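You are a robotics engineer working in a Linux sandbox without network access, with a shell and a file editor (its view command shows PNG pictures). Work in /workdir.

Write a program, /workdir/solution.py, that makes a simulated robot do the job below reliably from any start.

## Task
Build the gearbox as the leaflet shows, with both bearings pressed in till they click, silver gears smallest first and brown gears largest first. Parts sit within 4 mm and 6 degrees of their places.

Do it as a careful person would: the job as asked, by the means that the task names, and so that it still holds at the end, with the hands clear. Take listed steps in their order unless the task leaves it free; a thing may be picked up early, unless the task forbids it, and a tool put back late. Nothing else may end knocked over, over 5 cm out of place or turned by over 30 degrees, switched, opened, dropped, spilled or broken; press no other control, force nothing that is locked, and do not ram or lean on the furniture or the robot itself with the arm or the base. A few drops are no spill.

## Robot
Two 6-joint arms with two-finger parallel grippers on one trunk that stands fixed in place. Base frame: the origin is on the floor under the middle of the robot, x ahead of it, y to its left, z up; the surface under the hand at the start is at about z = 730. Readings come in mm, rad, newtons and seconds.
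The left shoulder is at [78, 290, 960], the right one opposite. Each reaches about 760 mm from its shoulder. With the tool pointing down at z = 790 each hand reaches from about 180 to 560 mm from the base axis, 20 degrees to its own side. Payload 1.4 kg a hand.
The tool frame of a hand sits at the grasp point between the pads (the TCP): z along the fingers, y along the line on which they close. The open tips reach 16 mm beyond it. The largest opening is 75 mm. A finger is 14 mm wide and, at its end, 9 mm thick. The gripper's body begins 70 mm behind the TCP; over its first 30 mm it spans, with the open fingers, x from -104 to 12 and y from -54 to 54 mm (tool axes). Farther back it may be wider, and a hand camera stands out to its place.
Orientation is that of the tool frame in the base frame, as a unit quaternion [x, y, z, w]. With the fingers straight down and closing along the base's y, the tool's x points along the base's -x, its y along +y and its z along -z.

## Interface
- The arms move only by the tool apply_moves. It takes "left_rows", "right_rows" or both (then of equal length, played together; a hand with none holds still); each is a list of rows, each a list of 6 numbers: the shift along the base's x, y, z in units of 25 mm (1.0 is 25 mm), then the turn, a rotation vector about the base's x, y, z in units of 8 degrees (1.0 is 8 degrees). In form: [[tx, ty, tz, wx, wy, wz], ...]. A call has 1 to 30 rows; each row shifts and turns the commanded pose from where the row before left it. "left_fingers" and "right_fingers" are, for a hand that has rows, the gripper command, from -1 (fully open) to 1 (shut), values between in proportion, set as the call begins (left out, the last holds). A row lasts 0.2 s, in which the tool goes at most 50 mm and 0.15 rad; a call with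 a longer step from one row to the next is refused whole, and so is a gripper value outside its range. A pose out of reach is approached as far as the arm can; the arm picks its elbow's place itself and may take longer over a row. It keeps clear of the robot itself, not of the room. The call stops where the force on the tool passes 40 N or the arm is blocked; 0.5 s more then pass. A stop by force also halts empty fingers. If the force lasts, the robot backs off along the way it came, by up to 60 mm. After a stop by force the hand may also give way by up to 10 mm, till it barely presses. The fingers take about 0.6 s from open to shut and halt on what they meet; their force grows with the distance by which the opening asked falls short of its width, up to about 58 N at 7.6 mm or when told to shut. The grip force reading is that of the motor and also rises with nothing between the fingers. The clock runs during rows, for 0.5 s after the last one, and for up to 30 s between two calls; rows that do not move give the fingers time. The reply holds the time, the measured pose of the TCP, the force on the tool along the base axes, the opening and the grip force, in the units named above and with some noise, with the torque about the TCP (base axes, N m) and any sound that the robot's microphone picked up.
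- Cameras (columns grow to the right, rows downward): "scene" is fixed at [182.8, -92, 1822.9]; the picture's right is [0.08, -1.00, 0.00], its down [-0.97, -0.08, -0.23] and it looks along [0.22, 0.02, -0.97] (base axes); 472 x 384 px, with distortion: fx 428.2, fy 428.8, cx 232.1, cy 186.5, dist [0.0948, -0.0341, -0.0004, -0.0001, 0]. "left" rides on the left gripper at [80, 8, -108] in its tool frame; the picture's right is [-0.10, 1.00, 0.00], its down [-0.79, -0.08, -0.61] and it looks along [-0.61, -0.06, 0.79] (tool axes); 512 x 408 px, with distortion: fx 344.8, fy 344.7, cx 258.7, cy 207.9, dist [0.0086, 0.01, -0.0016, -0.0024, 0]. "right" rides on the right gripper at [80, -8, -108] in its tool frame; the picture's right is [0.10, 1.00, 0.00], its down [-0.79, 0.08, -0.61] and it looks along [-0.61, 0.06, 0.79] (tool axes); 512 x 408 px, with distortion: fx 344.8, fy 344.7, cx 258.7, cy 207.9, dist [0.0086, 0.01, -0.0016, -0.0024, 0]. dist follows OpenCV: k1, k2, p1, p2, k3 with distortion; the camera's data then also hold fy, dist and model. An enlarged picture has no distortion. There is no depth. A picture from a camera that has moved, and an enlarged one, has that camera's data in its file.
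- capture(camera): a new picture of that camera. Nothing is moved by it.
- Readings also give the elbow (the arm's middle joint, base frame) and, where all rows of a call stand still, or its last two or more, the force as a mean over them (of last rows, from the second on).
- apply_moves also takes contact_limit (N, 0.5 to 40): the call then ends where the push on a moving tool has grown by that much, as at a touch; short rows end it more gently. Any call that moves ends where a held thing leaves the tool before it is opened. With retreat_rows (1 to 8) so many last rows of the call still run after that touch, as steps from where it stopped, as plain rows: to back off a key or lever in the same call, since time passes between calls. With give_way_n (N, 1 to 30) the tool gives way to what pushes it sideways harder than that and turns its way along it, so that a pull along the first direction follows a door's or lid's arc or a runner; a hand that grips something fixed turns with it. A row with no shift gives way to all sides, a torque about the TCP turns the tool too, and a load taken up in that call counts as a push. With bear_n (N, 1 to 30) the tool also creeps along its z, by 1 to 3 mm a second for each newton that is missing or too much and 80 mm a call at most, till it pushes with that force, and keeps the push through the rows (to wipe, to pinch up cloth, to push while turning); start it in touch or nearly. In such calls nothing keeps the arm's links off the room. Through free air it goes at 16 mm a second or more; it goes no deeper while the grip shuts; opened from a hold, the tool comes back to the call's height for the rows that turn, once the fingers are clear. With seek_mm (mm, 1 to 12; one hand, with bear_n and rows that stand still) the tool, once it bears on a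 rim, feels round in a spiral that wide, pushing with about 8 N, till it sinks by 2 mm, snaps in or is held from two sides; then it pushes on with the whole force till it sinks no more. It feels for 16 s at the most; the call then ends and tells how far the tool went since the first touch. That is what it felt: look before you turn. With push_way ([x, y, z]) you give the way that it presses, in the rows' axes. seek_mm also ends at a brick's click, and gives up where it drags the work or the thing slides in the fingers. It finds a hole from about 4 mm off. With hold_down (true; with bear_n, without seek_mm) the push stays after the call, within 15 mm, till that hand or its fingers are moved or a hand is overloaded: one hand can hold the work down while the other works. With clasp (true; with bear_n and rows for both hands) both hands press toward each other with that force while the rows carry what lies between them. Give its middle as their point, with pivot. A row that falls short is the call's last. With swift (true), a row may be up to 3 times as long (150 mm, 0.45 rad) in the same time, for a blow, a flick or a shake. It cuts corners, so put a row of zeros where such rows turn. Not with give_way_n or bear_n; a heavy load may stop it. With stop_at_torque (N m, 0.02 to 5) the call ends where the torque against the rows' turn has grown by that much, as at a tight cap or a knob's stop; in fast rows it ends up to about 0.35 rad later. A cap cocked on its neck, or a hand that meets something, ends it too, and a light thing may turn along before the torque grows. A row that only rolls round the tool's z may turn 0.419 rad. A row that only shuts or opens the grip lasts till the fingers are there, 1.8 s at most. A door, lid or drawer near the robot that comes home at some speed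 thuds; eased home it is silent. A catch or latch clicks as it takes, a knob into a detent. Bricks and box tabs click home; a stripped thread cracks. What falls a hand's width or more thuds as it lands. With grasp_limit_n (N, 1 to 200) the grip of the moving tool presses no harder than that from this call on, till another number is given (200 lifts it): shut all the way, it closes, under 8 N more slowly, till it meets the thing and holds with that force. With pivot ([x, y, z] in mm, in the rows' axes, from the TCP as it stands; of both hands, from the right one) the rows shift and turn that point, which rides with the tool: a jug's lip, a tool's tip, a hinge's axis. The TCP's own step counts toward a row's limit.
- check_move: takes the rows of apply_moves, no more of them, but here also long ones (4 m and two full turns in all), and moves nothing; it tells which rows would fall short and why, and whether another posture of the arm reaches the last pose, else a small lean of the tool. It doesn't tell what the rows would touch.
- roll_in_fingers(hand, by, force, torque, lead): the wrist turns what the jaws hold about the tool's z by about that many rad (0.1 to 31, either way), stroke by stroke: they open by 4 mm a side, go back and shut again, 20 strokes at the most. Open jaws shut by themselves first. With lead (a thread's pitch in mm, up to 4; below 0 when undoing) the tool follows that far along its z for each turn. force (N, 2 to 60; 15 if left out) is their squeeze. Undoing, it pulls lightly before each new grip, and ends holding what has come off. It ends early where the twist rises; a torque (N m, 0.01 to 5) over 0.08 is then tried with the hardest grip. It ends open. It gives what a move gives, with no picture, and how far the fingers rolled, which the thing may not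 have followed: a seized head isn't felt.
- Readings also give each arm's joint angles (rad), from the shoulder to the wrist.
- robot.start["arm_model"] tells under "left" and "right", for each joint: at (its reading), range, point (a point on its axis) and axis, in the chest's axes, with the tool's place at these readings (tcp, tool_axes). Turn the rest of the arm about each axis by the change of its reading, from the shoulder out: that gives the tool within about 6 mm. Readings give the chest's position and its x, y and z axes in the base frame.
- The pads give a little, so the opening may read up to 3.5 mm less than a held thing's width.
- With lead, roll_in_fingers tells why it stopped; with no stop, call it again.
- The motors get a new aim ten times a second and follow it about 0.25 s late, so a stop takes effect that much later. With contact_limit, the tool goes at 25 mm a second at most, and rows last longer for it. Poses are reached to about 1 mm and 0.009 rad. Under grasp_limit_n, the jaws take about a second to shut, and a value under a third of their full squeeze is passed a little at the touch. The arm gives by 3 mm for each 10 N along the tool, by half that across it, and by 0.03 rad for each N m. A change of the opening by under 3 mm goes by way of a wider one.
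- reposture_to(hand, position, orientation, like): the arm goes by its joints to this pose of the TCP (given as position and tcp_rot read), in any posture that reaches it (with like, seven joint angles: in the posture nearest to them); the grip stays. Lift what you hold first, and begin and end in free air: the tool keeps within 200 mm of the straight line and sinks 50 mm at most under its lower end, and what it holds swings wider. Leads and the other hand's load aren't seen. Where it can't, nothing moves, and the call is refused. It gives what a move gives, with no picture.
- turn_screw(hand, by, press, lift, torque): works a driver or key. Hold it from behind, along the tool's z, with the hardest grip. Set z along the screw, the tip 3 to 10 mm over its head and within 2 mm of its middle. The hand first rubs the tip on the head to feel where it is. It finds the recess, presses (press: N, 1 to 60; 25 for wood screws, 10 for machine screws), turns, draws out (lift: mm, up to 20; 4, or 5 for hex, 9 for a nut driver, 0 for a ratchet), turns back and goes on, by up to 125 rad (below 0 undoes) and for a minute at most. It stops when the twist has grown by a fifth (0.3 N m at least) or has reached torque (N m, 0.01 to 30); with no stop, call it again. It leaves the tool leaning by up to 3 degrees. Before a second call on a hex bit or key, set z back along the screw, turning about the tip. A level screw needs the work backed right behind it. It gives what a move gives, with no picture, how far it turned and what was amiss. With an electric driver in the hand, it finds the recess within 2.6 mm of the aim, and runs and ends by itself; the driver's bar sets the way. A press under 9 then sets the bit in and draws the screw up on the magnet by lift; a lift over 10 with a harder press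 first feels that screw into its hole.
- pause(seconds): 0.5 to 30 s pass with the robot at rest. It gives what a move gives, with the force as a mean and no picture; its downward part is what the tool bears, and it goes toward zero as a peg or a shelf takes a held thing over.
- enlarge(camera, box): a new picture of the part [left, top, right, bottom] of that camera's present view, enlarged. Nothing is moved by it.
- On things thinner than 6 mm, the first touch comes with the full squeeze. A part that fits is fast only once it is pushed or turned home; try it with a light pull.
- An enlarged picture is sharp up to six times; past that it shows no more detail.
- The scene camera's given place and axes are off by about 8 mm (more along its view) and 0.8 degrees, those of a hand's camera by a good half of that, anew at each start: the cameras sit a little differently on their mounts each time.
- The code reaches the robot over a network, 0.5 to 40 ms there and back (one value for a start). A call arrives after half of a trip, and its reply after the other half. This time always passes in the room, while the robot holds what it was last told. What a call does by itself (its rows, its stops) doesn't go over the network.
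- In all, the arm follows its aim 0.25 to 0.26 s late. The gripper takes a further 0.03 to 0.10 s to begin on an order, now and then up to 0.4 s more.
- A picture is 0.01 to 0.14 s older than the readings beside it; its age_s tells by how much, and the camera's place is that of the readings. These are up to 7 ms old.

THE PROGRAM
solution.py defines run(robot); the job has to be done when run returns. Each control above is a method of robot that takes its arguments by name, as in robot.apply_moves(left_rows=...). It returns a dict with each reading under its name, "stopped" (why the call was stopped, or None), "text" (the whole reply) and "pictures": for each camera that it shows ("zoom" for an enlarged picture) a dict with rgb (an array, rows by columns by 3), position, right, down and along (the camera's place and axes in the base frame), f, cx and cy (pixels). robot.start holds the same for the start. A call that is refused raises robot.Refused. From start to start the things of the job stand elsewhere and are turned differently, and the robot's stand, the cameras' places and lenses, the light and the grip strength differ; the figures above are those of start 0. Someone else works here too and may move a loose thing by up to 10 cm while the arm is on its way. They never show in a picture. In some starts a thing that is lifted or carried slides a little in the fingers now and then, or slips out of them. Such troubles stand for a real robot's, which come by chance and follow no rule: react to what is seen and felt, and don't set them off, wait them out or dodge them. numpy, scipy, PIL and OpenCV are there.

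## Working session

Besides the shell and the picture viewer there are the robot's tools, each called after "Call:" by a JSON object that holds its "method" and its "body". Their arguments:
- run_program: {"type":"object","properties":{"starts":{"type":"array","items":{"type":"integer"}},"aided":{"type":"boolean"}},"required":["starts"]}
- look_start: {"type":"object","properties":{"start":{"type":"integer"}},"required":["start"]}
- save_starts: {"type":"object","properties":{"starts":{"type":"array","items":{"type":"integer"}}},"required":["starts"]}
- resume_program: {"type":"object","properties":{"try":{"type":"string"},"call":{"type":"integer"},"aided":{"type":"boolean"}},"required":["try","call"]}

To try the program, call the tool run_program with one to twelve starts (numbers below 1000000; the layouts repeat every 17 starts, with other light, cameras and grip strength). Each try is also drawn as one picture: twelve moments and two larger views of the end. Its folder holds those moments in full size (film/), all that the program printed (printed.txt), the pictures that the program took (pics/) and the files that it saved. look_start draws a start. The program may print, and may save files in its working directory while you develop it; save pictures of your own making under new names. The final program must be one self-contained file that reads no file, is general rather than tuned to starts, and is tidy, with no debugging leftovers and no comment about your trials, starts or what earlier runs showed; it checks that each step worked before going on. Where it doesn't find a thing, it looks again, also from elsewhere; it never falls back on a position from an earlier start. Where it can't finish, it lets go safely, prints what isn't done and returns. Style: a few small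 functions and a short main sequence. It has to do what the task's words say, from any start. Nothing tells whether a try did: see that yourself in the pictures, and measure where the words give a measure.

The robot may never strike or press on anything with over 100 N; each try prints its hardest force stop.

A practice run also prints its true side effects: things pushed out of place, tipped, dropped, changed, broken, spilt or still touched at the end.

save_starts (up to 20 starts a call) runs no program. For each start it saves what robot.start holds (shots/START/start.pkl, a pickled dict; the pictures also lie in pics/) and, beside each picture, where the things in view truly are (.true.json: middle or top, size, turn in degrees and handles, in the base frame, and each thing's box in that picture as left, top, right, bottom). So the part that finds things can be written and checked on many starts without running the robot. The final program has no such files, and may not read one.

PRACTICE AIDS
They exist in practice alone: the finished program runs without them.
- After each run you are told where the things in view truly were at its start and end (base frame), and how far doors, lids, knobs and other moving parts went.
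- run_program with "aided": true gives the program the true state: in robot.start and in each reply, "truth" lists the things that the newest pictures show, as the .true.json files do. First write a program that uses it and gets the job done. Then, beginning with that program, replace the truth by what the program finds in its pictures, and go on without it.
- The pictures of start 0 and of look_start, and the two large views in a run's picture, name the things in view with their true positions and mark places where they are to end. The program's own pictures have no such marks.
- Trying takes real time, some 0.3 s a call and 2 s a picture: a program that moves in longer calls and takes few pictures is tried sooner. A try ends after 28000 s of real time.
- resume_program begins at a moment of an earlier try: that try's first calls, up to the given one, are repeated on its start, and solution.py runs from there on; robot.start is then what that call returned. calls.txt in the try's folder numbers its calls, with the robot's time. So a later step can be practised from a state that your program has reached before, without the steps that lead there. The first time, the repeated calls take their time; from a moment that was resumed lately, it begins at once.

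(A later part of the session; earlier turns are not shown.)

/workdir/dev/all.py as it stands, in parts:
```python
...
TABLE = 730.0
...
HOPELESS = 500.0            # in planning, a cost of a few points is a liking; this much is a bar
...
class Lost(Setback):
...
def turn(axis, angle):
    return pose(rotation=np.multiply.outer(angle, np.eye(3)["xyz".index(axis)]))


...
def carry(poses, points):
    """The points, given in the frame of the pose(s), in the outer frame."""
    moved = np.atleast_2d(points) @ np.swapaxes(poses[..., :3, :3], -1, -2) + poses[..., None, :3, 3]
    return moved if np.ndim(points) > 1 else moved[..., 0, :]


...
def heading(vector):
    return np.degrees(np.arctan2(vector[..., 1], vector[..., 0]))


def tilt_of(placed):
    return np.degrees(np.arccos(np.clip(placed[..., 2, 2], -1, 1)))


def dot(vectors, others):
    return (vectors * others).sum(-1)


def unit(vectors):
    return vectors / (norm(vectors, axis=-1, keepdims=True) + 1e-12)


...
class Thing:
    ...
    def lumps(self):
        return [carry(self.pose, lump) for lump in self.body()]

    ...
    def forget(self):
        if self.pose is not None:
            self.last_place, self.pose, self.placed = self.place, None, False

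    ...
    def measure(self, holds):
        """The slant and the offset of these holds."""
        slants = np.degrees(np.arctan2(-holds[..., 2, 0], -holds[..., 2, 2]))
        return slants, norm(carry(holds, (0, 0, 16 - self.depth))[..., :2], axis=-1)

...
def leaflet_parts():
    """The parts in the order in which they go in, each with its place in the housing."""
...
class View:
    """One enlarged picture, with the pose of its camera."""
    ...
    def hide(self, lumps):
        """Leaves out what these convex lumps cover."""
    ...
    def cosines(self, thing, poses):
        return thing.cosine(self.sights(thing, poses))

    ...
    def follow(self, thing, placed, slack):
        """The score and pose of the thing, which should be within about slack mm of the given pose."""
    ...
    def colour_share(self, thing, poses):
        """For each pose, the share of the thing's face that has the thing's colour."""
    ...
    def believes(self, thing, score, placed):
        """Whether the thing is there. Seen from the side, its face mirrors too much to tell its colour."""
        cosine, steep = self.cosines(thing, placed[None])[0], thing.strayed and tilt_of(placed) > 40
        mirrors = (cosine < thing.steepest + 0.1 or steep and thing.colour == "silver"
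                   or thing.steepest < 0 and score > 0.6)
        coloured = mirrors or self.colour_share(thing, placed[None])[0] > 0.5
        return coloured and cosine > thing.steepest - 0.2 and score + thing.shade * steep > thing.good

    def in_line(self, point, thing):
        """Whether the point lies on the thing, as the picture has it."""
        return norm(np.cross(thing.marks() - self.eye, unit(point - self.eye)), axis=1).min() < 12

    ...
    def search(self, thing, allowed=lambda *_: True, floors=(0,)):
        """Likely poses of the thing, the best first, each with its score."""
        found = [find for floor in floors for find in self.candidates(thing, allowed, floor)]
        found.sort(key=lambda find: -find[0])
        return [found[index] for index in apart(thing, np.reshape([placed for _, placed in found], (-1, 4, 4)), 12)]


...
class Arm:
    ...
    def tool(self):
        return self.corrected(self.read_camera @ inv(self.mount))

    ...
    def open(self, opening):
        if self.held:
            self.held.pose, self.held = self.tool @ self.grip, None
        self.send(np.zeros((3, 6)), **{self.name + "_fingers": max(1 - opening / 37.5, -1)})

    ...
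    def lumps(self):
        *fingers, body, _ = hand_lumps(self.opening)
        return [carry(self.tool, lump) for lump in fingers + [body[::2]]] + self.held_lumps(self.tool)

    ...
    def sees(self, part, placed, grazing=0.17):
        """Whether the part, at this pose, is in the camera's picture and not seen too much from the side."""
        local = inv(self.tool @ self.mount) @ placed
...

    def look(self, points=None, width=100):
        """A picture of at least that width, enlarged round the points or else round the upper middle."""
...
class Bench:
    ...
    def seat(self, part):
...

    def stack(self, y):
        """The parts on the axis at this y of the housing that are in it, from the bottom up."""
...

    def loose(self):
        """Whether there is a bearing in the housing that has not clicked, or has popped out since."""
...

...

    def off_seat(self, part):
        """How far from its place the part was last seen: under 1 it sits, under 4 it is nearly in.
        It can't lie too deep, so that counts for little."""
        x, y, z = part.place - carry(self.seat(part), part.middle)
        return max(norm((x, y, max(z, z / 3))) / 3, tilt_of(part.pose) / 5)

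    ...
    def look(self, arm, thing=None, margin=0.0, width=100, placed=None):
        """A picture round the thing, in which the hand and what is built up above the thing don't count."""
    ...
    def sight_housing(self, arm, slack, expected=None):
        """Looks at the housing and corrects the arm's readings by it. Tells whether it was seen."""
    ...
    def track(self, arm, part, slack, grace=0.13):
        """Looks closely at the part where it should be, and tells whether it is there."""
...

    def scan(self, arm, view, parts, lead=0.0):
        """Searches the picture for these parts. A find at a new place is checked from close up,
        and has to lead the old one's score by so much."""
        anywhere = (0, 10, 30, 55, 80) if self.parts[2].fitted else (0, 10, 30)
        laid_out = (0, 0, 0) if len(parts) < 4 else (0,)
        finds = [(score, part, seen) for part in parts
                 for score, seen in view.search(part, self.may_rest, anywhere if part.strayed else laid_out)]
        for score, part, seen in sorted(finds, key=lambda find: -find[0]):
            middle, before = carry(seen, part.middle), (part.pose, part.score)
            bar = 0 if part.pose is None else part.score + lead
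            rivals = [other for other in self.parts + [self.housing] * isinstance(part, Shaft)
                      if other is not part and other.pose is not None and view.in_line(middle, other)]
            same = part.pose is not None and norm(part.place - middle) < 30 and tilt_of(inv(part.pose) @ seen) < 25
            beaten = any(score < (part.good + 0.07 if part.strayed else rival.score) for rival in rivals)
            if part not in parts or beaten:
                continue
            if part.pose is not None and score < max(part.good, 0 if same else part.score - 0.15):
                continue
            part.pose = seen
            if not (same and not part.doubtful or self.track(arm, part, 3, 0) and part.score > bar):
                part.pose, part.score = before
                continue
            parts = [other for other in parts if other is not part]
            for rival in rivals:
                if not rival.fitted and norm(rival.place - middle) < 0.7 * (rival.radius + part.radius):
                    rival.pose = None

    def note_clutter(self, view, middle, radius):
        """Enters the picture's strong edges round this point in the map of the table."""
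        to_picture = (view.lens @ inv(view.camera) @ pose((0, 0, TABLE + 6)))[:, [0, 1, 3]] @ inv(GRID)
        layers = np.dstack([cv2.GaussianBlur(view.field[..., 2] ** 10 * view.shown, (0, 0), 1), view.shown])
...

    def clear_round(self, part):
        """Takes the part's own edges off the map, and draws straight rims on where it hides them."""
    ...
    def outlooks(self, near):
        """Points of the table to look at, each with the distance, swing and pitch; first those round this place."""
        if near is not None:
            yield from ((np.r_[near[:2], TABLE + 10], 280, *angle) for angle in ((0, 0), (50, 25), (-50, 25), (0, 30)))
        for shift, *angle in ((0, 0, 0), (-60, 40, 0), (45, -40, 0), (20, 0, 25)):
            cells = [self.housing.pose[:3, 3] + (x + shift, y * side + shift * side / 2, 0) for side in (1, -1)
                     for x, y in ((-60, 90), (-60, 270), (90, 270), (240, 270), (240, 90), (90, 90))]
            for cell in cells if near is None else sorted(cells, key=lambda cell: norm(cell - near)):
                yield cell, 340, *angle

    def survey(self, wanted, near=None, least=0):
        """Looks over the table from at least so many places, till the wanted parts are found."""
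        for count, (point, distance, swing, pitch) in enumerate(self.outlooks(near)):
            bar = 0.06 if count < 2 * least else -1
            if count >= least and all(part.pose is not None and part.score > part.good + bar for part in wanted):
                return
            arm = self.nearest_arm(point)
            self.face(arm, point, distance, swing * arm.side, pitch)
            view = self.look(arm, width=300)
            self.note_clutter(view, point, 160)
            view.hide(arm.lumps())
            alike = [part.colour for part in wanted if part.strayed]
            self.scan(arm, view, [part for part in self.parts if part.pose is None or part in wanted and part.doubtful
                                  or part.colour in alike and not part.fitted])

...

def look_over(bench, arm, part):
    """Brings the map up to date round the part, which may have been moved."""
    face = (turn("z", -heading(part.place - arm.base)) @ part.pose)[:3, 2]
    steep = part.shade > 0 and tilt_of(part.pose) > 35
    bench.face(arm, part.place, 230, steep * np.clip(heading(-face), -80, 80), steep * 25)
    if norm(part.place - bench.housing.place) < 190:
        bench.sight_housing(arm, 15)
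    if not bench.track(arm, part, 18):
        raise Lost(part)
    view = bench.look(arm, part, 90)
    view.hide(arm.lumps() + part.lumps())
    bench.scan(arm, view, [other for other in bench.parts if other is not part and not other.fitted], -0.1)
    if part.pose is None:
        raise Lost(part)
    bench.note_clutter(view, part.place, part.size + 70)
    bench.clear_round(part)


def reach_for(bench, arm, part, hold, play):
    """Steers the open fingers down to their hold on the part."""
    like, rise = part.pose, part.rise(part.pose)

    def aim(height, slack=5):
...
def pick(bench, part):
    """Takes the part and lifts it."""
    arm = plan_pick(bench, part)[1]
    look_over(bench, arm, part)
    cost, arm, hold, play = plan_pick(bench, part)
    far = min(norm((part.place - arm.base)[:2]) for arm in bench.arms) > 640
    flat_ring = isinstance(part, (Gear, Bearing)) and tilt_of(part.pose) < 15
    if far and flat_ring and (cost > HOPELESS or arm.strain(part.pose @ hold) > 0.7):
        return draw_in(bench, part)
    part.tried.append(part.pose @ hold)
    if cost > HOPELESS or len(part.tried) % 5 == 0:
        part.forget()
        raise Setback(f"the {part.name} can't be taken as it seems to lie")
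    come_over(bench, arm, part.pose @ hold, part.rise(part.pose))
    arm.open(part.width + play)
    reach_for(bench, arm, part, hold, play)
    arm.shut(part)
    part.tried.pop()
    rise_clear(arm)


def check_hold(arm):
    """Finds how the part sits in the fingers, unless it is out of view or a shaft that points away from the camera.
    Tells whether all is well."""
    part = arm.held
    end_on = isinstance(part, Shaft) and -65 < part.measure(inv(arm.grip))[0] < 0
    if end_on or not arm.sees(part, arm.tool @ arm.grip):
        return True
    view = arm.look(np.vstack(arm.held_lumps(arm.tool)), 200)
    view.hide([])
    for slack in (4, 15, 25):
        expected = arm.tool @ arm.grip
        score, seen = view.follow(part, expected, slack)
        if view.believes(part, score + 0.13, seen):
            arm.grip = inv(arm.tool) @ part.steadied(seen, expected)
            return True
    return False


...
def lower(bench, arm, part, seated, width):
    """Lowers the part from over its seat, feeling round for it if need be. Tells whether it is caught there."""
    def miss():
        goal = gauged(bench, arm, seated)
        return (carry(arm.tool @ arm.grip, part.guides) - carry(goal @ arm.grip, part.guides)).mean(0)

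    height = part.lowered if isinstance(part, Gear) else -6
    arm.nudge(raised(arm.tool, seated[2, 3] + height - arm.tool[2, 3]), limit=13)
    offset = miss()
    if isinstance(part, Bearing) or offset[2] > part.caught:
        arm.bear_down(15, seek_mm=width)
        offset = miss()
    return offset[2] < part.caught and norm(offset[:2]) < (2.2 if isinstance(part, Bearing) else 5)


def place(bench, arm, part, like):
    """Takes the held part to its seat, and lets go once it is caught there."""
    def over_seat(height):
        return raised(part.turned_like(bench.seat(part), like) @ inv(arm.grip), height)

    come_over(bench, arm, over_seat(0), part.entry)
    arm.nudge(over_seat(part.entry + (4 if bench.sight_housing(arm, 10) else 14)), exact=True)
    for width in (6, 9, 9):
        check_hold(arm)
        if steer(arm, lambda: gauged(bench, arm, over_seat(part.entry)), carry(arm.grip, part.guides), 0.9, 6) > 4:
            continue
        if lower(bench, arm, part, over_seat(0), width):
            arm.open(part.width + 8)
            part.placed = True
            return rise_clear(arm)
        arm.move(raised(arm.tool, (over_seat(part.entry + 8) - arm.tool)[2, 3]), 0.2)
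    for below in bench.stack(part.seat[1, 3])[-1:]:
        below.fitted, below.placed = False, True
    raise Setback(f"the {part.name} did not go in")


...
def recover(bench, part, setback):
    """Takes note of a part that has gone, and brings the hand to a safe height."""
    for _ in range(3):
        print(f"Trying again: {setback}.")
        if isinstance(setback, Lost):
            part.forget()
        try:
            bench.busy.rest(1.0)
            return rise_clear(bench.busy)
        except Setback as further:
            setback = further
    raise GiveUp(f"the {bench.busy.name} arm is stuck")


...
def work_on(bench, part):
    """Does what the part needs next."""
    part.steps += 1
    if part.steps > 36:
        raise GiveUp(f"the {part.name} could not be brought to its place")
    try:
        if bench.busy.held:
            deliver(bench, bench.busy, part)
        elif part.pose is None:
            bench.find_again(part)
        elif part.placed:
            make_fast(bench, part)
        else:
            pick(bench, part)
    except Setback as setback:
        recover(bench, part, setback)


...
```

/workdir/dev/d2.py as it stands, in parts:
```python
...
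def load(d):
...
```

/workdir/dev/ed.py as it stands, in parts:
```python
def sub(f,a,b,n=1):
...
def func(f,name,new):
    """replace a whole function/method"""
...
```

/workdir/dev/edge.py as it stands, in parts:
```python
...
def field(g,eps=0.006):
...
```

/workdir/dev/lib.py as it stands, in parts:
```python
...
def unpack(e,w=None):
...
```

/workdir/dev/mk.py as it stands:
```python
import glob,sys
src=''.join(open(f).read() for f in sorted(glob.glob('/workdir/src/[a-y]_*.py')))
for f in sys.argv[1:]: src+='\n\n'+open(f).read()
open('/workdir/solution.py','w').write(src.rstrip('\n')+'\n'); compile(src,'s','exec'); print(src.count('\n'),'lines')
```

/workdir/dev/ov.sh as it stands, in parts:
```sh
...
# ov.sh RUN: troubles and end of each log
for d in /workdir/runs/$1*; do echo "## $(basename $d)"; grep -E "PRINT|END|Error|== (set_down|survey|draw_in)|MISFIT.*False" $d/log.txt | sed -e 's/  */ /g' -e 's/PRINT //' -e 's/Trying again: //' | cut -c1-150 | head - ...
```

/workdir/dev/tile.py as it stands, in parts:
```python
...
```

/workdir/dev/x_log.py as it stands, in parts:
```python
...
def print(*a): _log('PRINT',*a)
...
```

View /workdir/dev/t.png

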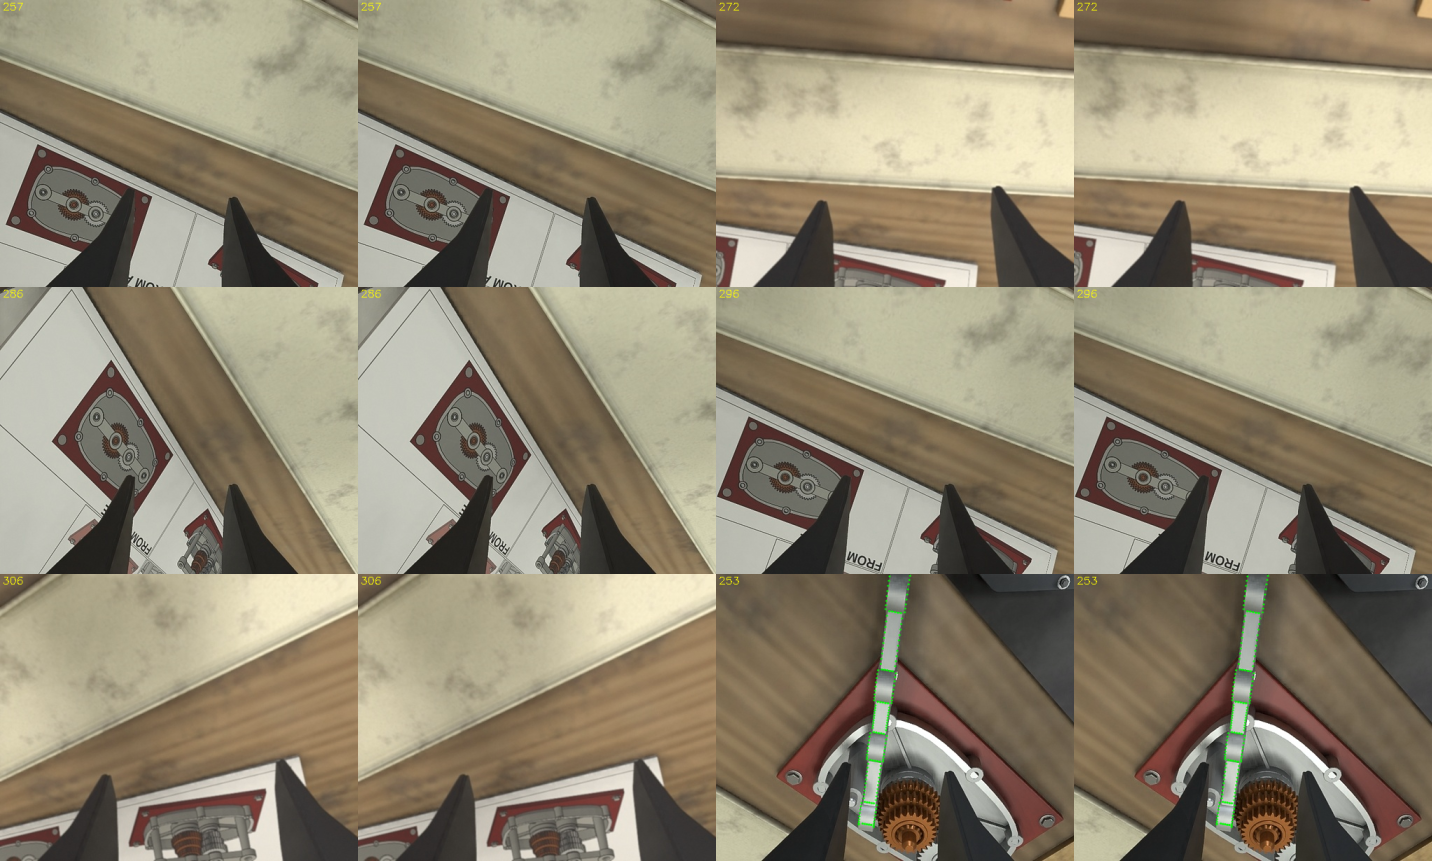

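```bash
cd /workdir/dev; for s in 150 151 152 153 154 155 156 157 158 159 160 161; do echo "## $s"; grep -E "PRINT|END|DROP" ../runs/044_start$s/log.txt | sed -e 's/  */ /g' -e 's/PRINT //' -e 's/Trying again: //' | cut -c1-130 | awk '{k=$0; sub(/^ ?[0-9.]+ /,"",k); if(k==p){c++} else {if(c)print "   (x" c ")"; c=0; print}; p=k}' | head -22; done
```

```text
## 150
 522.7 the small bearing did not go in.
1034.5 the silver shaft is not where it should be.
1510.7 DROP large brown gear [101. 64.1 120.6]
1514.0 the large brown gear is not where it should be.
2335.1 DROP large silver gear [ -2. 33.6 117. ]
2337.5 the large silver gear is not where it should be.
2393.6 the fingers did not get down round the large silver gear.
   (x3)
2593.7 the large silver gear can't be taken as it seems to lie.
2735.6 the fingers did not get down round the large silver gear.
   (x3)
2917.3 the large silver gear can't be taken as it seems to lie.
3066.1 the hand did not get over the large silver gear.
3123.2 the fingers did not get down round the large silver gear.
   (x2)
3302.2 the large silver gear can't be taken as it seems to lie.
3472.5 the fingers did not get down round the large silver gear.
   (x3)
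3643.9 the large silver gear can't be taken as it seems to lie.
3864.7 the fingers did not get down round the large silver gear.
   (x3)
4075.6 the large silver gear can't be taken as it seems to lie.
## 151
 735.8 the small silver gear is not where it should be.
1170.9 DROP large silver gear [-87.6 -12.8 123.9]
1176.8 the large silver gear is not where it should be.
1329.2 DROP bridge [-24.4 -64.9 122.9]
1332.5 the bridge is not where it should be.
   (x2)
3191.3 Stopped, as the bridge was not found. Not built in: bridge.
3198.3 END real 5808 cpu 1292 calls 1214 fitted 10 clicks 2 housing [380.3 -12.9 730. ]
## 152
 426.7 DROP silver shaft [ 31.2 55.1 152.1]
 429.4 the silver shaft is not where it should be.
   (x1)
 876.8 DROP small silver gear [-33.5 109.2 121.5]
 880.0 the small silver gear is not where it should be.
   (x2)
1359.0 DROP bridge [ -83.3 -116.2 118.3]
1363.7 the bridge is not where it should be.
1479.0 can't tell how the bridge sits in the fingers.
1551.7 DROP bridge [ 14.3 -25.3 119. ]
1554.6 the bridge is not where it should be.
1651.6 DROP bridge [ 28.2 -49.7 137.5]
1656.2 the bridge is not where it should be.
1869.5 The gearbox is built.
1877.4 END real 3611 cpu 592 calls 913 fitted 11 clicks 2 housing [ 337.6 -109.6 730. ]
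## 153
 235.6 DROP small bearing [ 74.4 121.8 118.4]
 240.6 the small bearing is not where it should be.
 425.6 DROP large bearing [ 48.9 77.4 121.9]
 428.7 the large bearing is not where it should be.
 897.9 DROP medium brown gear [ 42.8 25.3 121.8]
 900.6 the medium brown gear is not where it should be.
1180.9 DROP large silver gear [ 32.3 -20. 120.4]
1183.5 the large silver gear is not where it should be.
1906.5 Stopped, as the large silver gear was not found. Not built in: large silver gear, bridge.
1916.2 END real 3714 cpu 616 calls 827 fitted 9 clicks 2 housing [368.8 -12.9 730. ]
## 154
 445.6 DROP silver shaft [ 16.7 57.3 152.1]
 447.9 the silver shaft is not where it should be.
   (x5)
1237.5 the silver shaft can't be taken as it seems to lie.
1435.0 the silver shaft is not where it should be.
   (x3)
2494.2 DROP brown shaft [-14.3 9.9 154.9]
2496.2 the brown shaft is not where it should be.
3016.4 Stopped, as the brown shaft was not found. Not built in: brown shaft, large brown gear, small silver gear, medium brown gea
3024.0 END real 5465 cpu 1138 calls 1320 fitted 3 clicks 1 housing [ 368.3 -115.7 730. ]
## 155
 225.2 the large silver gear is not where it should be.
   (x1)
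 589.3 DROP large bearing [ 85.9 44.8 123.9]
 596.7 the large bearing is not where it should be.
 952.1 DROP small silver gear [ 81.4 102.4 120. ]
 956.7 the small silver gear is not where it should be.
1549.0 DROP small brown gear [ 15.1 -45.3 119.4]
1551.3 the small brown gear is not where it should be.
1875.5 DROP bridge [-64.8 -96.1 119. ]
1879.6 the bridge is not where it should be.
1991.0 the fingers did not shut on the bridge alone.
   (x1)
2097.0 DROP bridge [-64.9 -77. 118.1]
2099.7 the bridge is not where it should be.
2202.4 can't tell how the bridge sits in the fingers.
2269.1 DROP bridge [-18.6 -51.2 117.8]
2272.0 the bridge is not where it should be.
2973.7 Stopped, as the bridge was not found. Not built in: bridge.
2982.9 END real 5344 cpu 1045 calls 1229 fitted 10 clicks 2 housing [321.1 93.3 730. ]
## 156
 197.7 DROP small bearing [-11.5 -1.9 119.9]
 200.3 the small bearing is not where it should be.
 345.6 the small bearing did not go in.
 659.0 DROP silver shaft [-36.3 138.6 156.4]
 661.6 the silver shaft is not where it should be.
 714.5 the fingers did not get down round the silver shaft.
 771.4 the hand did not get over the silver shaft.
 812.4 the fingers did not get down round the silver shaft.
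   (x1)
 911.3 the silver shaft can't be taken as it seems to lie.
1018.8 the fingers did not get down round the silver shaft.
   (x3)
1191.7 the silver shaft can't be taken as it seems to lie.
1332.3 the hand did not get over the silver shaft.
1389.2 the fingers did not get down round the silver shaft.
   (x2)
1533.9 the silver shaft can't be taken as it seems to lie.
1678.7 the fingers did not get down round the silver shaft.
   (x3)
1886.5 the silver shaft can't be taken as it seems to lie.
2584.6 DROP large silver gear [ 58.7 -57. 121. ]
2587.4 the large silver gear is not where it should be.
## 157
 698.1 DROP large brown gear [ 45.2 17.9 122.7]
 700.8 the large brown gear is not where it should be.
1010.0 DROP small brown gear [ 82. -89. 119.9]
1013.0 the small brown gear is not where it should be.
1159.7 DROP large silver gear [ 50.6 -0.9 126.1]
1166.4 the large silver gear is not where it should be.
   (x17)
5794.7 Stopped, as the large silver gear could not be brought to its place. Not built in: large silver gear, bridge.
5805.0 END real 8226 cpu 2157 calls 1920 fitted 9 clicks 2 housing [337.4 18.8 730. ]
## 158
 612.0 DROP silver shaft [ 20.1 -51.2 146.9]
 616.7 the silver shaft is not where it should be.
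   (x3)
 984.6 the fingers did not shut on the silver shaft alone.
   (x2)
1119.8 the silver shaft is not where it should be.
1215.0 the silver shaft can't be taken as it seems to lie.
   (x9)
2432.3 Stopped, as the silver shaft could not be brought to its place. Not built in: silver shaft, brown shaft, large brown gear, 
2445.7 END real 4632 cpu 879 calls 1073 fitted 2 clicks 2 housing [327.9 -68. 730. ]
## 159
 539.1 the large brown gear is not where it should be.
 587.2 DROP large brown gear [ -35.6 -128.7 121.6]
 590.6 the large brown gear is not where it should be.
 755.0 DROP small silver gear [ 94.2 -96.7 126.1]
 758.3 the small silver gear is not where it should be.
 868.7 DROP medium brown gear [ -5.2 88.2 123.2]
 872.8 the medium brown gear is not where it should be.
1256.0 DROP bridge [ 24.6 -94.5 122.4]
1259.9 the bridge is not where it should be.
1365.5 the fingers did not shut on the bridge alone.
1378.7 the bridge is not where it should be.
1460.4 DROP bridge [-12.4 -10.7 123.5]
1463.7 the bridge is not where it should be.
   (x1)
1634.5 DROP bridge [-11.3 -10.1 120.8]
1636.6 the bridge is not where it should be.
1792.7 The gearbox is built.
1800.9 END real 3495 cpu 574 calls 879 fitted 11 clicks 2 housing [375.7 -12.1 730. ]
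## 160
 219.4 DROP small bearing [-72.1 -52.9 127.4]
 224.1 the small bearing is not where it should be.
 717.7 Stopped, as the small bearing was not found. Not built in: small bearing, large bearing, silver shaft, brown shaft, large b
 725.6 END real 1444 cpu 234 calls 324 fitted 0 clicks 0 housing [427.9 -62. 730. ]
## 161
 229.1 DROP small bearing [-25.6 127.1 119.5]
 232.3 the small bearing is not where it should be.
   (x3)
 599.2 the large bearing is not where it should be.
 740.6 the silver shaft is not where it should be.
 995.4 the left arm did not get where it was sent.
1486.9 DROP bridge [-31.3 -51.6 118.1]
1490.2 the bridge is not where it should be.
2354.7 Stopped, as the bridge was not found. Not built in: bridge.
2362.0 END real 4943 cpu 775 calls 1033 fitted 10 clicks 2 housing [419.9 -32.6 730. ]
```

```bash
cd /workdir/dev; for s in 154 158; do echo "## $s"; grep -E "PRINT|DROP| plan silver shaft| map " ../runs/044_start$s/log.txt | sed -e 's/  */ /g' -e 's/PRINT //' -e 's/Trying again: //' -e 's/; brown shaft.*//' -e 's/slant.*at/at/' | awk '$1>440' | cut -c1-110 | uniq -f1 | head -40; done
```

```text
## 154
 445.6 DROP silver shaft [ 16.7 57.3 152.1]
 447.9 the silver shaft is not where it should be.
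 515.4 map silver shaft [ 357 -111 782] 0.45
 515.4 plan silver shaft cost 4.4 right at [ 356.5 -110.7 781.8]
 523.9 the silver shaft is not where it should be.
 620.7 map silver shaft [ 260 -334 799] 0.43
 620.7 plan silver shaft cost 16.7 right at [ 260. -333.9 798.9]
 626.4 plan silver shaft cost 16.5 right at [ 258. -329.4 793.2]
 640.2 the silver shaft is not where it should be.
 683.7 map silver shaft [ 263 -343 802] 0.45
 683.7 plan silver shaft cost 2.6 right at [ 262.6 -342.8 801.6]
 691.2 plan silver shaft cost 2.4 right at [ 262.2 -340.9 792.7]
 707.5 the silver shaft is not where it should be.
 763.9 map silver shaft [ 264 -343 800] 0.44
 763.9 plan silver shaft cost 3.3 right at [ 263.9 -343.1 799.7]
 773.6 plan silver shaft cost 4.2 right at [ 262.1 -340.3 793.4]
 802.5 the silver shaft is not where it should be.
 892.3 map silver shaft [ 262 -344 799] 0.43
 892.3 plan silver shaft cost 4.8 right at [ 262.3 -343.6 799.3]
 900.8 plan silver shaft cost 5.1 right at [ 262.3 -338.8 795.4]
 927.4 the silver shaft is not where it should be.
1219.5 map silver shaft [402 -7 757] 0.67
1219.5 plan silver shaft cost 47.2 left at [402.2 -6.8 757.4]
1237.5 plan silver shaft cost 45.8 left at [402.4 -9.5 758. ]
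1237.5 the silver shaft can't be taken as it seems to lie.
1413.2 map silver shaft [396 18 750] 0.46
1413.2 plan silver shaft cost 27.0 right at [395.9 18.4 749.6]
1435.0 the silver shaft is not where it should be.
1615.1 map silver shaft [354 -69 798] 0.48
1615.1 plan silver shaft cost 4.7 right at [354.3 -69.3 797.8]
1625.8 the silver shaft is not where it should be.
1795.8 map silver shaft [ 345 -123 803] 0.46
1795.8 plan silver shaft cost 3.3 right at [ 344.8 -122.7 803.1]
1806.6 plan silver shaft cost 2.4 right at [ 353.5 -113.9 813.6]
1833.0 the silver shaft is not where it should be.
2134.9 map silver shaft [404 -10 757] 0.70
2134.9 plan silver shaft cost 46.6 left at [403.5 -9.5 756.6]
2155.6 plan silver shaft cost 47.5 left at [402.3 -9.2 758.6]
2220.8 the silver shaft is not where it should be.
2319.6 map silver shaft [371 182 721] 0.74
## 158
 493.7 plan silver shaft cost 45.1 right at [453.6 40.9 742. ]
 500.1 plan silver shaft cost 47.8 right at [455.6 41.7 745.3]
 560.9 plan silver shaft cost 23.7 right at [ 375.6 -244.8 738.6]
 569.7 plan silver shaft cost 24.3 right at [ 376.5 -245.4 739.5]
 612.0 DROP silver shaft [ 20.1 -51.2 146.9]
 616.7 the silver shaft is not where it should be.
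 669.4 map silver shaft [300 -27 803] 0.46
 669.4 plan silver shaft cost 74.7 left at [300.5 -26.5 803.1]
 676.5 plan silver shaft cost 76.0 right at [312.1 -41. 797. ]
 700.0 the silver shaft is not where it should be.
 704.7 plan silver shaft cost 3.2 left at [325.4 -45.4 779. ]
 721.1 the silver shaft is not where it should be.
 843.9 map silver shaft [305 -30 796] 0.46
 843.9 plan silver shaft cost 75.2 right at [304.5 -30.1 796.4]
 860.9 the silver shaft is not where it should be.
 946.9 map silver shaft [ 306 -182 787] 0.61
 946.9 plan silver shaft cost 11.0 right at [ 305.9 -181.6 787. ]
 958.6 plan silver shaft cost 26.2 right at [ 314.3 -179.3 770.9]
 984.6 the fingers did not shut on the silver shaft alone.
 989.5 plan silver shaft cost 28.1 left at [ 314.1 -183.2 776.9]
1007.9 plan silver shaft cost 26.3 left at [ 315. -181.3 775.3]
1032.5 the fingers did not shut on the silver shaft alone.
1037.8 plan silver shaft cost 32.6 right at [ 315.4 -181. 774.1]
1056.2 plan silver shaft cost 32.2 right at [ 315.6 -181.5 774.7]
1087.5 the fingers did not shut on the silver shaft alone.
1092.7 plan silver shaft cost 34.7 left at [ 316.4 -181.2 774.3]
1119.8 the silver shaft is not where it should be.
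1199.1 map silver shaft [ 319 -337 736] 0.71
1199.1 plan silver shaft cost 521.5 left at [ 319.5 -337.2 736. ]
1215.0 plan silver shaft cost 522.6 left at [ 320.5 -332.6 740.8]
1215.0 the silver shaft can't be taken as it seems to lie.
1293.5 map silver shaft [ 321 -337 733] 0.64
1293.5 plan silver shaft cost 528.1 left at [ 321.1 -337.4 733.3]
1318.3 plan silver shaft cost 525.2 left at [ 320.8 -334.4 742. ]
1318.3 the silver shaft can't be taken as it seems to lie.
1405.5 map silver shaft [ 320 -337 732] 0.65
1405.5 plan silver shaft cost 531.3 left at [ 320.4 -337.4 732.1]
1432.3 plan silver shaft cost 527.4 right at [ 321.5 -333.4 740.8]
1432.3 the silver shaft can't be taken as it seems to lie.
1547.4 map silver shaft [ 323 -337 732] 0.63
```

```bash
cd /workdir/dev; cat d14.py; python3 d14.py 2>&1 | tail -30 | cut -c1-200
```

```text
import glob,re,collections
C=collections.Counter()
for f in sorted(glob.glob('/workdir/runs/0[34][0-9]_*/log.txt')):
    run=f.split('/')[-2]
    if run<'039': continue
    L=open(f).read().split('\n')
    for i,l in enumerate(L):
        if '== place' in l and 'shaft' in l:
            sl=float(re.search(r'slant (\S+)',L[i-1])[1]); s=''; 
            for m in L[i+1:]:
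                if "limit': 13" in m: s+='v'
                if 'seek_mm' in m: s+='s'
                if 'SOUND pop' in m: s+='P'
                if 'MISFIT' in m: s+=' ok' if 'True' in m else ' bad'; break
                if 'PRINT' in m: s+=' '+m.split(': ')[-1][-28:]; break
                if 'DROP' in m: s+=' drop'; break
            C[('end-on' if -65<sl<0 else 'seen',s)]+=1
            if s not in('v ok',' drop'): print(run,l.split()[0],sl,s)
for k,v in sorted(C.items()): print(k,v)
040_start61 586.8 25.3 vs ok
040_start63 382.4 -48.9 vsvs ok
040_start65 568.8 -50.0 vsvsv bad
041_start98 575.3 20.3 vs ok
042_start128 380.4 9.4 vsv t is not where it should be.
042_start128 978.1 20.0 vs ok
043_start110 507.7 20.1 vs ok
044_start150 910.4 -50.6 vsvsv t is not where it should be.
044_start151 578.6 20.0 vs ok
('end-on', ' drop') 1
('end-on', 'v ok') 10
('end-on', 'vsvs ok') 1
('end-on', 'vsvsv bad') 1
('end-on', 'vsvsv t is not where it should be.') 1
('seen', ' drop') 4
('seen', 'v ok') 104
('seen', 'vs ok') 5
('seen', 'vsv t is not where it should be.') 1
```

```bash
cd /workdir/dev; cat > e8.py <<'EOF'
import sys; sys.path.insert(0,'/workdir/dev')
from ed import *
func('e','scan','''
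    def scan(self, arm, view, parts, lead=0.0):
        """Searches the picture for these parts. A find at a new place is checked from close up,
        and has to lead the old one's score by so much."""
        anywhere = (0, 10, 30, 55, 80) if self.parts[2].fitted else (0, 10, 30)
        laid_out = (0, 0, 0) if len(parts) < 4 else (0,)
        finds = [(score, part, seen) for part in parts
                 for score, seen in view.search(part, self.may_rest, anywhere if part.strayed else laid_out)]
        for score, part, seen in sorted(finds, key=lambda find: -find[0]):
            middle, before = carry(seen, part.middle), (part.pose, part.score)
            rivals = [other for other in self.parts + [self.housing] * isinstance(part, Shaft)
                      if other is not part and other.pose is not None and view.in_line(middle, other)]
            same = part.pose is not None and norm(part.place - middle) < 30 and tilt_of(inv(part.pose) @ seen) < 25
            coloured = view.colour_share(part, seen[None])[0] > 0.5
            on_top = [rival for rival in rivals if part.strayed and (coloured or rival.fitted)]
            if part not in parts or any(score < (part.good + 0.07 if rival in on_top else rival.score)
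                                        for rival in rivals):
                continue
            if part.pose is not None and score < max(part.good, 0 if same else part.score - 0.15):
                continue
            bar = max(0 if part.pose is None else part.score + lead, part.good + 0.05 if on_top else 0)
            part.pose = seen
            if not (same and not part.doubtful or self.track(arm, part, 3, 0) and part.score > bar):
                part.pose, part.score = before
                continue
            parts = [other for other in parts if other is not part]
            for rival in rivals:
                if not rival.fitted and norm(rival.place - middle) < 0.7 * (rival.radius + part.radius):
                    rival.pose = None
''')
sub('e','''        if near is not None:
            yield from ((np.r_[near[:2], TABLE + 10], 280, *angle) for angle in ((0, 0), (50, 25), (-50, 25), (0, 30)))
''','''        for angle in ((0, 0), (50, 25), (-50, 25), (0, 30), (-100, 25)) * (near is not None):
            yield np.r_[near[:2], TABLE + 10], 280, *angle
''')
sub('e','bar = 0.06 if count < 2 * least else -1','bar = 0.06 if count < least + 14 else -1')
func('g','look_over','''
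def look_over(bench, arm, part):
    """Brings the map up to date round the part, which may have been moved."""
    face = (turn("z", -heading(part.place - arm.base)) @ part.pose)[:3, 2]
    steep = part.shade > 0 and tilt_of(part.pose) > 35
    angles = [(np.clip(heading(-face), -80, 80), 25)] * int(steep) + [(0, 0)] + [(50, 25), (-50, 25)] * part.strayed
    for swing, pitch in angles:
        bench.face(arm, part.place, 230, swing, pitch)
        if norm(part.place - bench.housing.place) < 190:
            bench.sight_housing(arm, 15)
        if bench.track(arm, part, 18):
            break
    else:
        raise Lost(part)
    view = bench.look(arm, part, 90)
    view.hide(arm.lumps() + part.lumps())
    bench.scan(arm, view, [other for other in bench.parts if other is not part and not other.fitted], -0.1)
    if part.pose is None:
        raise Lost(part)
    bench.note_clutter(view, part.place, part.size + 70)
    bench.clear_round(part)
''')
sub('g','''    part.tried.append(part.pose @ hold)
    if cost > HOPELESS or len(part.tried) % 5 == 0:
        part.forget()
''','''    part.tried = [tool for tool in part.tried if norm(tool[:3, 3] - part.place) < 80] + [part.pose @ hold]
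    if cost > HOPELESS or len(part.tried) % 5 == 0:
        for other in bench.neighbours(part)[:len(part.tried) > 1]:
            part.in_the_way, other.in_the_way = False, True
        part.forget()
''')
sub('e','''    def off_seat(self, part):''','''    def neighbours(self, part):
        """The loose parts that lie close to this one, the closest first."""
        hull = carry(part.pose, part.hull)[:, None]
        gaps = {other: norm(carry(other.pose, other.hull) - hull, axis=2).min() for other in self.parts
                if other is not part and other.pose is not None and not other.fitted}
        return sorted((other for other in gaps if gaps[other] < 25), key=gaps.get)

    def off_seat(self, part):''')
sub('g','part.steps > 36','part.steps > 48')
sub('g','''def check_hold(arm):
    """Finds how the part sits in the fingers, unless it is out of view or a shaft that points away from the camera.
    Tells whether all is well."""
    part = arm.held
    end_on = isinstance(part, Shaft) and -65 < part.measure(inv(arm.grip))[0] < 0
    if end_on or not arm.sees(part, arm.tool @ arm.grip):
        return True
''','''def held_end_on(arm):
    """Whether the hand holds a shaft that points away from the camera."""
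    return isinstance(arm.held, Shaft) and -65 < arm.held.measure(inv(arm.grip))[0] < 0


def check_hold(arm):
    """Finds how the part sits in the fingers, where the camera can tell. Tells whether all is well."""
    part = arm.held
    if held_end_on(arm) or not arm.sees(part, arm.tool @ arm.grip):
        return True
''')
sub('g','''    if isinstance(part, Bearing) or offset[2] > part.caught:
''','''    if width and (isinstance(part, Bearing) or offset[2] > part.caught):
''')
sub('g','''"""Lowers the part from over its seat, feeling round for it if need be. Tells whether it is caught there."""''','''"""Lowers the part from over its seat, if need be feeling round so widely. Tells whether it is caught there."""''')
sub('g','for width in (6, 9, 9):','for width in (0,) if held_end_on(arm) else (6, 9, 9):')
sub('g','''    """Takes note of a part that has gone, and brings the hand to a safe height."""
''','''    """Takes note of a part that has gone or may have popped out, and brings the hand to a safe height."""
    for bearing in bench.parts[:2]:
        if bench.loose() and bench.stack(bearing.seat[1, 3]) == [bearing]:
            bearing.fitted, bearing.placed = False, True
''')
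EOF
python3 e8.py; awk 'length>120{print FILENAME": "FNR}' ../src/*.py; python3 unused.py; python3 mk.py x_log.py; cat d12.py | head -30; cat lib.py | head -30
```

```text
never loaded ['run', '_']
unused arg overall sights
unused arg lays slant
unused arg lays slant
199 functions; longest [(28, 'scan', True), (24, 'reach_for', True), (22, 'snap', True), (21, 'pick', True), (21, 'draw_in', True), (21, 'candidates', True), (20, 'plan_spot', True), (20, 'look_over', True), (19, 'place', True), (18, 'set_down', True), (17, 'plan_pick', True), (17, 'look', True)]
no doc, >5 lines [(10, 'run'), (10, '__init__'), (9, '__init__'), (15, '__init__'), (17, '__init__'), (13, '__init__'), (14, '__init__'), (9, 'body'), (12, '__init__'), (13, '__init__')]
1852 lines
from lib import *
th=leaflet_parts()[10]; th.last_place=np.zeros(3); ims=[]
for run,mid,hd,ns in (('043_start110',(394,-104,771),109,(252,253,254,255,256)),('044_start151',(335,-105,765),124,(251,252,253))):
  for n in ns:
    v=unpack(pickle.load(open(f'/workdir/runs/{run}/v/{n}.pkl','rb')))
    N=30000; R=turn('z',RANDOM.normal(hd,4,N))@turn('x',RANDOM.normal(0,8,N))@turn('y',RANDOM.normal(90,6,N))
    P=pose(RANDOM.normal(mid,7,(N,3))-carry(R,th.middle))@R
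    sc,T=v.fit(th,P[:30000],lambda p:1); S=[]
    o=th.overall; th.overall=lambda s,si:(S.append(np.ravel(s)),o(s,si))[1]; v.rate(th,T[None],most=2000); del th.overall
    print(n,'%.2f'%sc,S[0],carry(T,th.middle),'sight',v.sights(th,T[None]),'col',v.colour_share(th,T[None]),'clear %.0f'%th.clearance(T),T[2,:3])
    ims.append(draw(v,th,T))
tile(ims,'/workdir/dev/t.png',4,.7)
import glob, json, pickle, sys, time
src=''.join(open(f).read() for f in sorted(glob.glob('/workdir/src/[a-y]_*.py')))
exec(compile(src,'/workdir/dev/all.py','exec')); open('/workdir/dev/all.py','w').write(src)
from tile import tile
np.set_printoptions(precision=2,suppress=True,linewidth=200)
cv2.setNumThreads(1)
def camT(p):
    T=np.eye(4); T[:3,:3]=Rotation.from_matrix(np.c_[p['right'],p['down'],p['along']]).as_matrix(); T[:3,3]=p['position']; return T
def loadpic(f):
    p=json.load(open(f[:-4]+'.json')); p['rgb']=cv2.imread(f)[:,:,::-1].copy(); return p
def draw(view,thing,T,s=1,col=(0,255,0),im=None):
    if im is None: im=cv2.resize(view.rgb[:,:,::-1],None,fx=s,fy=s,interpolation=cv2.INTER_CUBIC)
    if thing is None: return im
    T=thing.facing(T,view.eye); c=view.sights(thing,T[None]); E=np.vstack([e[thing.visible(g,c)[0]>0] for g,e in enumerate(thing.outline)])
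    for u in (view.pixels(carry(T,E[:,:3]))+.5)*s-.5:
        if np.abs(u).max()<1e4: cv2.circle(im,(int(u[0]*16),int(u[1]*16)),12,col,-1,cv2.LINE_AA,4)
    return im
def short(n): return n.replace('red-sealed ','').replace('gear shaft','shaft').replace('shaft bridge','bridge')
def unpack(e,w=None):
    v=View(dict(rgb=cv2.imdecode(e['jpg'],1),f=e['f'],cx=e['cx'],cy=e['cy']),e['camera']); v.hide([carry(e['tool'],l) for l in hand_lumps(e['w'])[:6]]); return v
def shade(v,im):
    s=im.shape[1]/v.shown.shape[1]; c=cv2.findContours((v.shown>0).astype(np.uint8),cv2.RETR_LIST,cv2.CHAIN_APPROX_SIMPLE)[0]
    return cv2.drawContours(im,[(k*s).astype(int) for k in c],-1,(255,128,0),1)
def truth(layout):
    T={}
    for f in glob.glob(f'/workdir/shots/{layout%17}/pics/*.true.json'):
        d=json.load(open(f)); d=d if isinstance(d,list) else d.get('things',d)
        for t in d: T[short(t['name'])]=t
    return T
```

```bash
cd /workdir/dev; cat > d15.py <<'EOF'
from lib import *
from multiprocessing import Pool
def one(f):
    name,T,T0,sc,slack,sh=pickle.load(open(f,'rb'))
    if name!='bridge': return
    v=unpack(pickle.load(open(f[:-4]+'.pkl','rb'))); shown=np.unpackbits(sh)[:v.shown.size].reshape(v.shown.shape).astype(np.float32)
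    v.shown=shown; field=v.field*shown[...,None]; v.levels=[np.dstack([cv2.GaussianBlur(field[...,:2],(0,0),b),shown]) for b in (3.,1.5,.3)]
    th=leaflet_parts()[10]; s,S=v.follow(th,T0,slack)
    return f.split('/')[-3],f.split('/')[-1],sc,s,norm(carry(S,th.guides)-carry(T,th.guides),axis=1).max(),tilt_of(T),tilt_of(S),float(v.cosines(th,T[None])[0]),v.believes(th,s,S),float(v.colour_share(th,S[None])[0])
if __name__=='__main__':
    with Pool(2) as p: R=[r for r in p.map(one,sorted(glob.glob('/workdir/runs/043_*/v/*.fit'))) if r]
    A=np.array([r[2:] for r in R],float); print(len(A),'old',np.percentile(A[:,0],[5,25,50,75]),'new',np.percentile(A[:,1],[5,25,50,75]),'shift',np.percentile(A[:,2],[50,75,90,97]))
    for r in R:
        if abs(r[2]-r[3])>.1 or r[4]>2 or not r[8]: print(r[0],r[1],*['%.2f'%x for x in r[2:]])
EOF
time python3 d15.py
```

```text
124 old [0.58 0.69 0.78 0.83] new [0.57 0.68 0.78 0.83] shift [0.04 0.11 1.56 2.48]
043_start103 237.fit 0.69 0.68 2.43 0.36 1.09 0.82 1.00 0.93
043_start110 248.fit 0.82 0.81 2.13 1.23 0.68 0.77 1.00 0.94
043_start110 250.fit 0.78 0.78 2.30 0.49 0.99 0.73 1.00 0.94
043_start110 264.fit 0.36 0.01 24.29 15.21 17.12 1.00 0.00 0.94
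043_start110 276.fit 0.32 0.18 17.81 11.33 14.38 1.00 0.00 0.73
043_start110 277.fit 0.34 0.25 9.70 8.97 5.06 0.99 0.00 0.91
043_start115 240.fit 0.64 0.63 2.58 0.39 0.44 0.75 1.00 0.94
043_start116 248.fit 0.60 0.59 2.14 1.56 2.55 0.83 1.00 0.94
043_start127 216.fit 0.79 0.78 2.03 1.51 1.05 0.72 1.00 0.94
043_start128 215.fit 0.82 0.81 2.22 1.38 0.96 0.83 1.00 0.94
real	0m20.536s
user	0m36.231s
sys	0m1.075s
```

```bash
cd /workdir/dev; cat > d16.py <<'EOF'
import sys,glob,pickle
src=''.join(open(f).read() for f in sorted(glob.glob('/workdir/'+sys.argv[1]+'/[a-y]_*.py'))); exec(src)
np.set_printoptions(precision=1,suppress=True,linewidth=200); cv2.setNumThreads(1)
from multiprocessing import Pool
def one(f):
    name,T,T0,sc,slack,sh=pickle.load(open(f,'rb'))
    if name!='bridge' or sc<.5: return
    e=pickle.load(open(f[:-4]+'.pkl','rb')); v=View(dict(rgb=cv2.imdecode(e['jpg'],1),f=e['f'],cx=e['cx'],cy=e['cy']),e['camera']); shown=np.unpackbits(sh)[:v.shown.size].reshape(v.shown.shape).astype(np.float32)
    v.shown=shown; field=v.field*shown[...,None]; v.levels=[np.dstack([cv2.GaussianBlur(field[...,:2],(0,0),b),shown]) for b in (3.,1.5,.3)]
    th=leaflet_parts()[10]; s,S=v.follow(th,T0,slack); d=carry(S,th.guides)-carry(T,th.guides); ray=unit(carry(T,th.guides)-v.eye); al=dot(d,ray)
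    return abs(al).max(), norm(d-al[:,None]*ray,axis=1).max(), s-sc
with Pool(2) as p: A=np.array([r for r in p.map(one,sorted(glob.glob('/workdir/runs/043_*/v/*.fit'))) if r])
np.set_printoptions(precision=2); print(len(A),'along',np.percentile(A[:,0],[50,75,90,97]),'across',np.percentile(A[:,1],[50,75,90,97]),'ds',np.percentile(A[:,2],[3,10,50,90]))
EOF
python3 d16.py src_043; python3 d16.py src
```

```text
121 along [0.04 0.08 0.24 1.94] across [0.01 0.03 0.11 0.66] ds [-0.01 -0.01 -0.   -0.  ]
121 along [0.04 0.09 0.83 2.03] across [0.02 0.05 0.21 0.69] ds [-0.01 -0.01 -0.   -0.  ]<string>:40: DeprecationWarning: Numpy has detected that you (may be) writing to an array with
overlapping memory from np.broadcast_arrays. If this is intentional
set the WRITEABLE flag True or make a copy immediately before writing.
<string>:40: DeprecationWarning: Numpy has detected that you (may be) writing to an array with
overlapping memory from np.broadcast_arrays. If this is intentional
set the WRITEABLE flag True or make a copy immediately before writing.
<string>:40: DeprecationWarning: Numpy has detected that you (may be) writing to an array with
overlapping memory from np.broadcast_arrays. If this is intentional
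set the WRITEABLE flag True or make a copy immediately before writing.
<string>:40: DeprecationWarning: Numpy has detected that you (may be) writing to an array with
overlapping memory from np.broadcast_arrays. If this is intentional
set the WRITEABLE flag True or make a copy immediately before writing.
```

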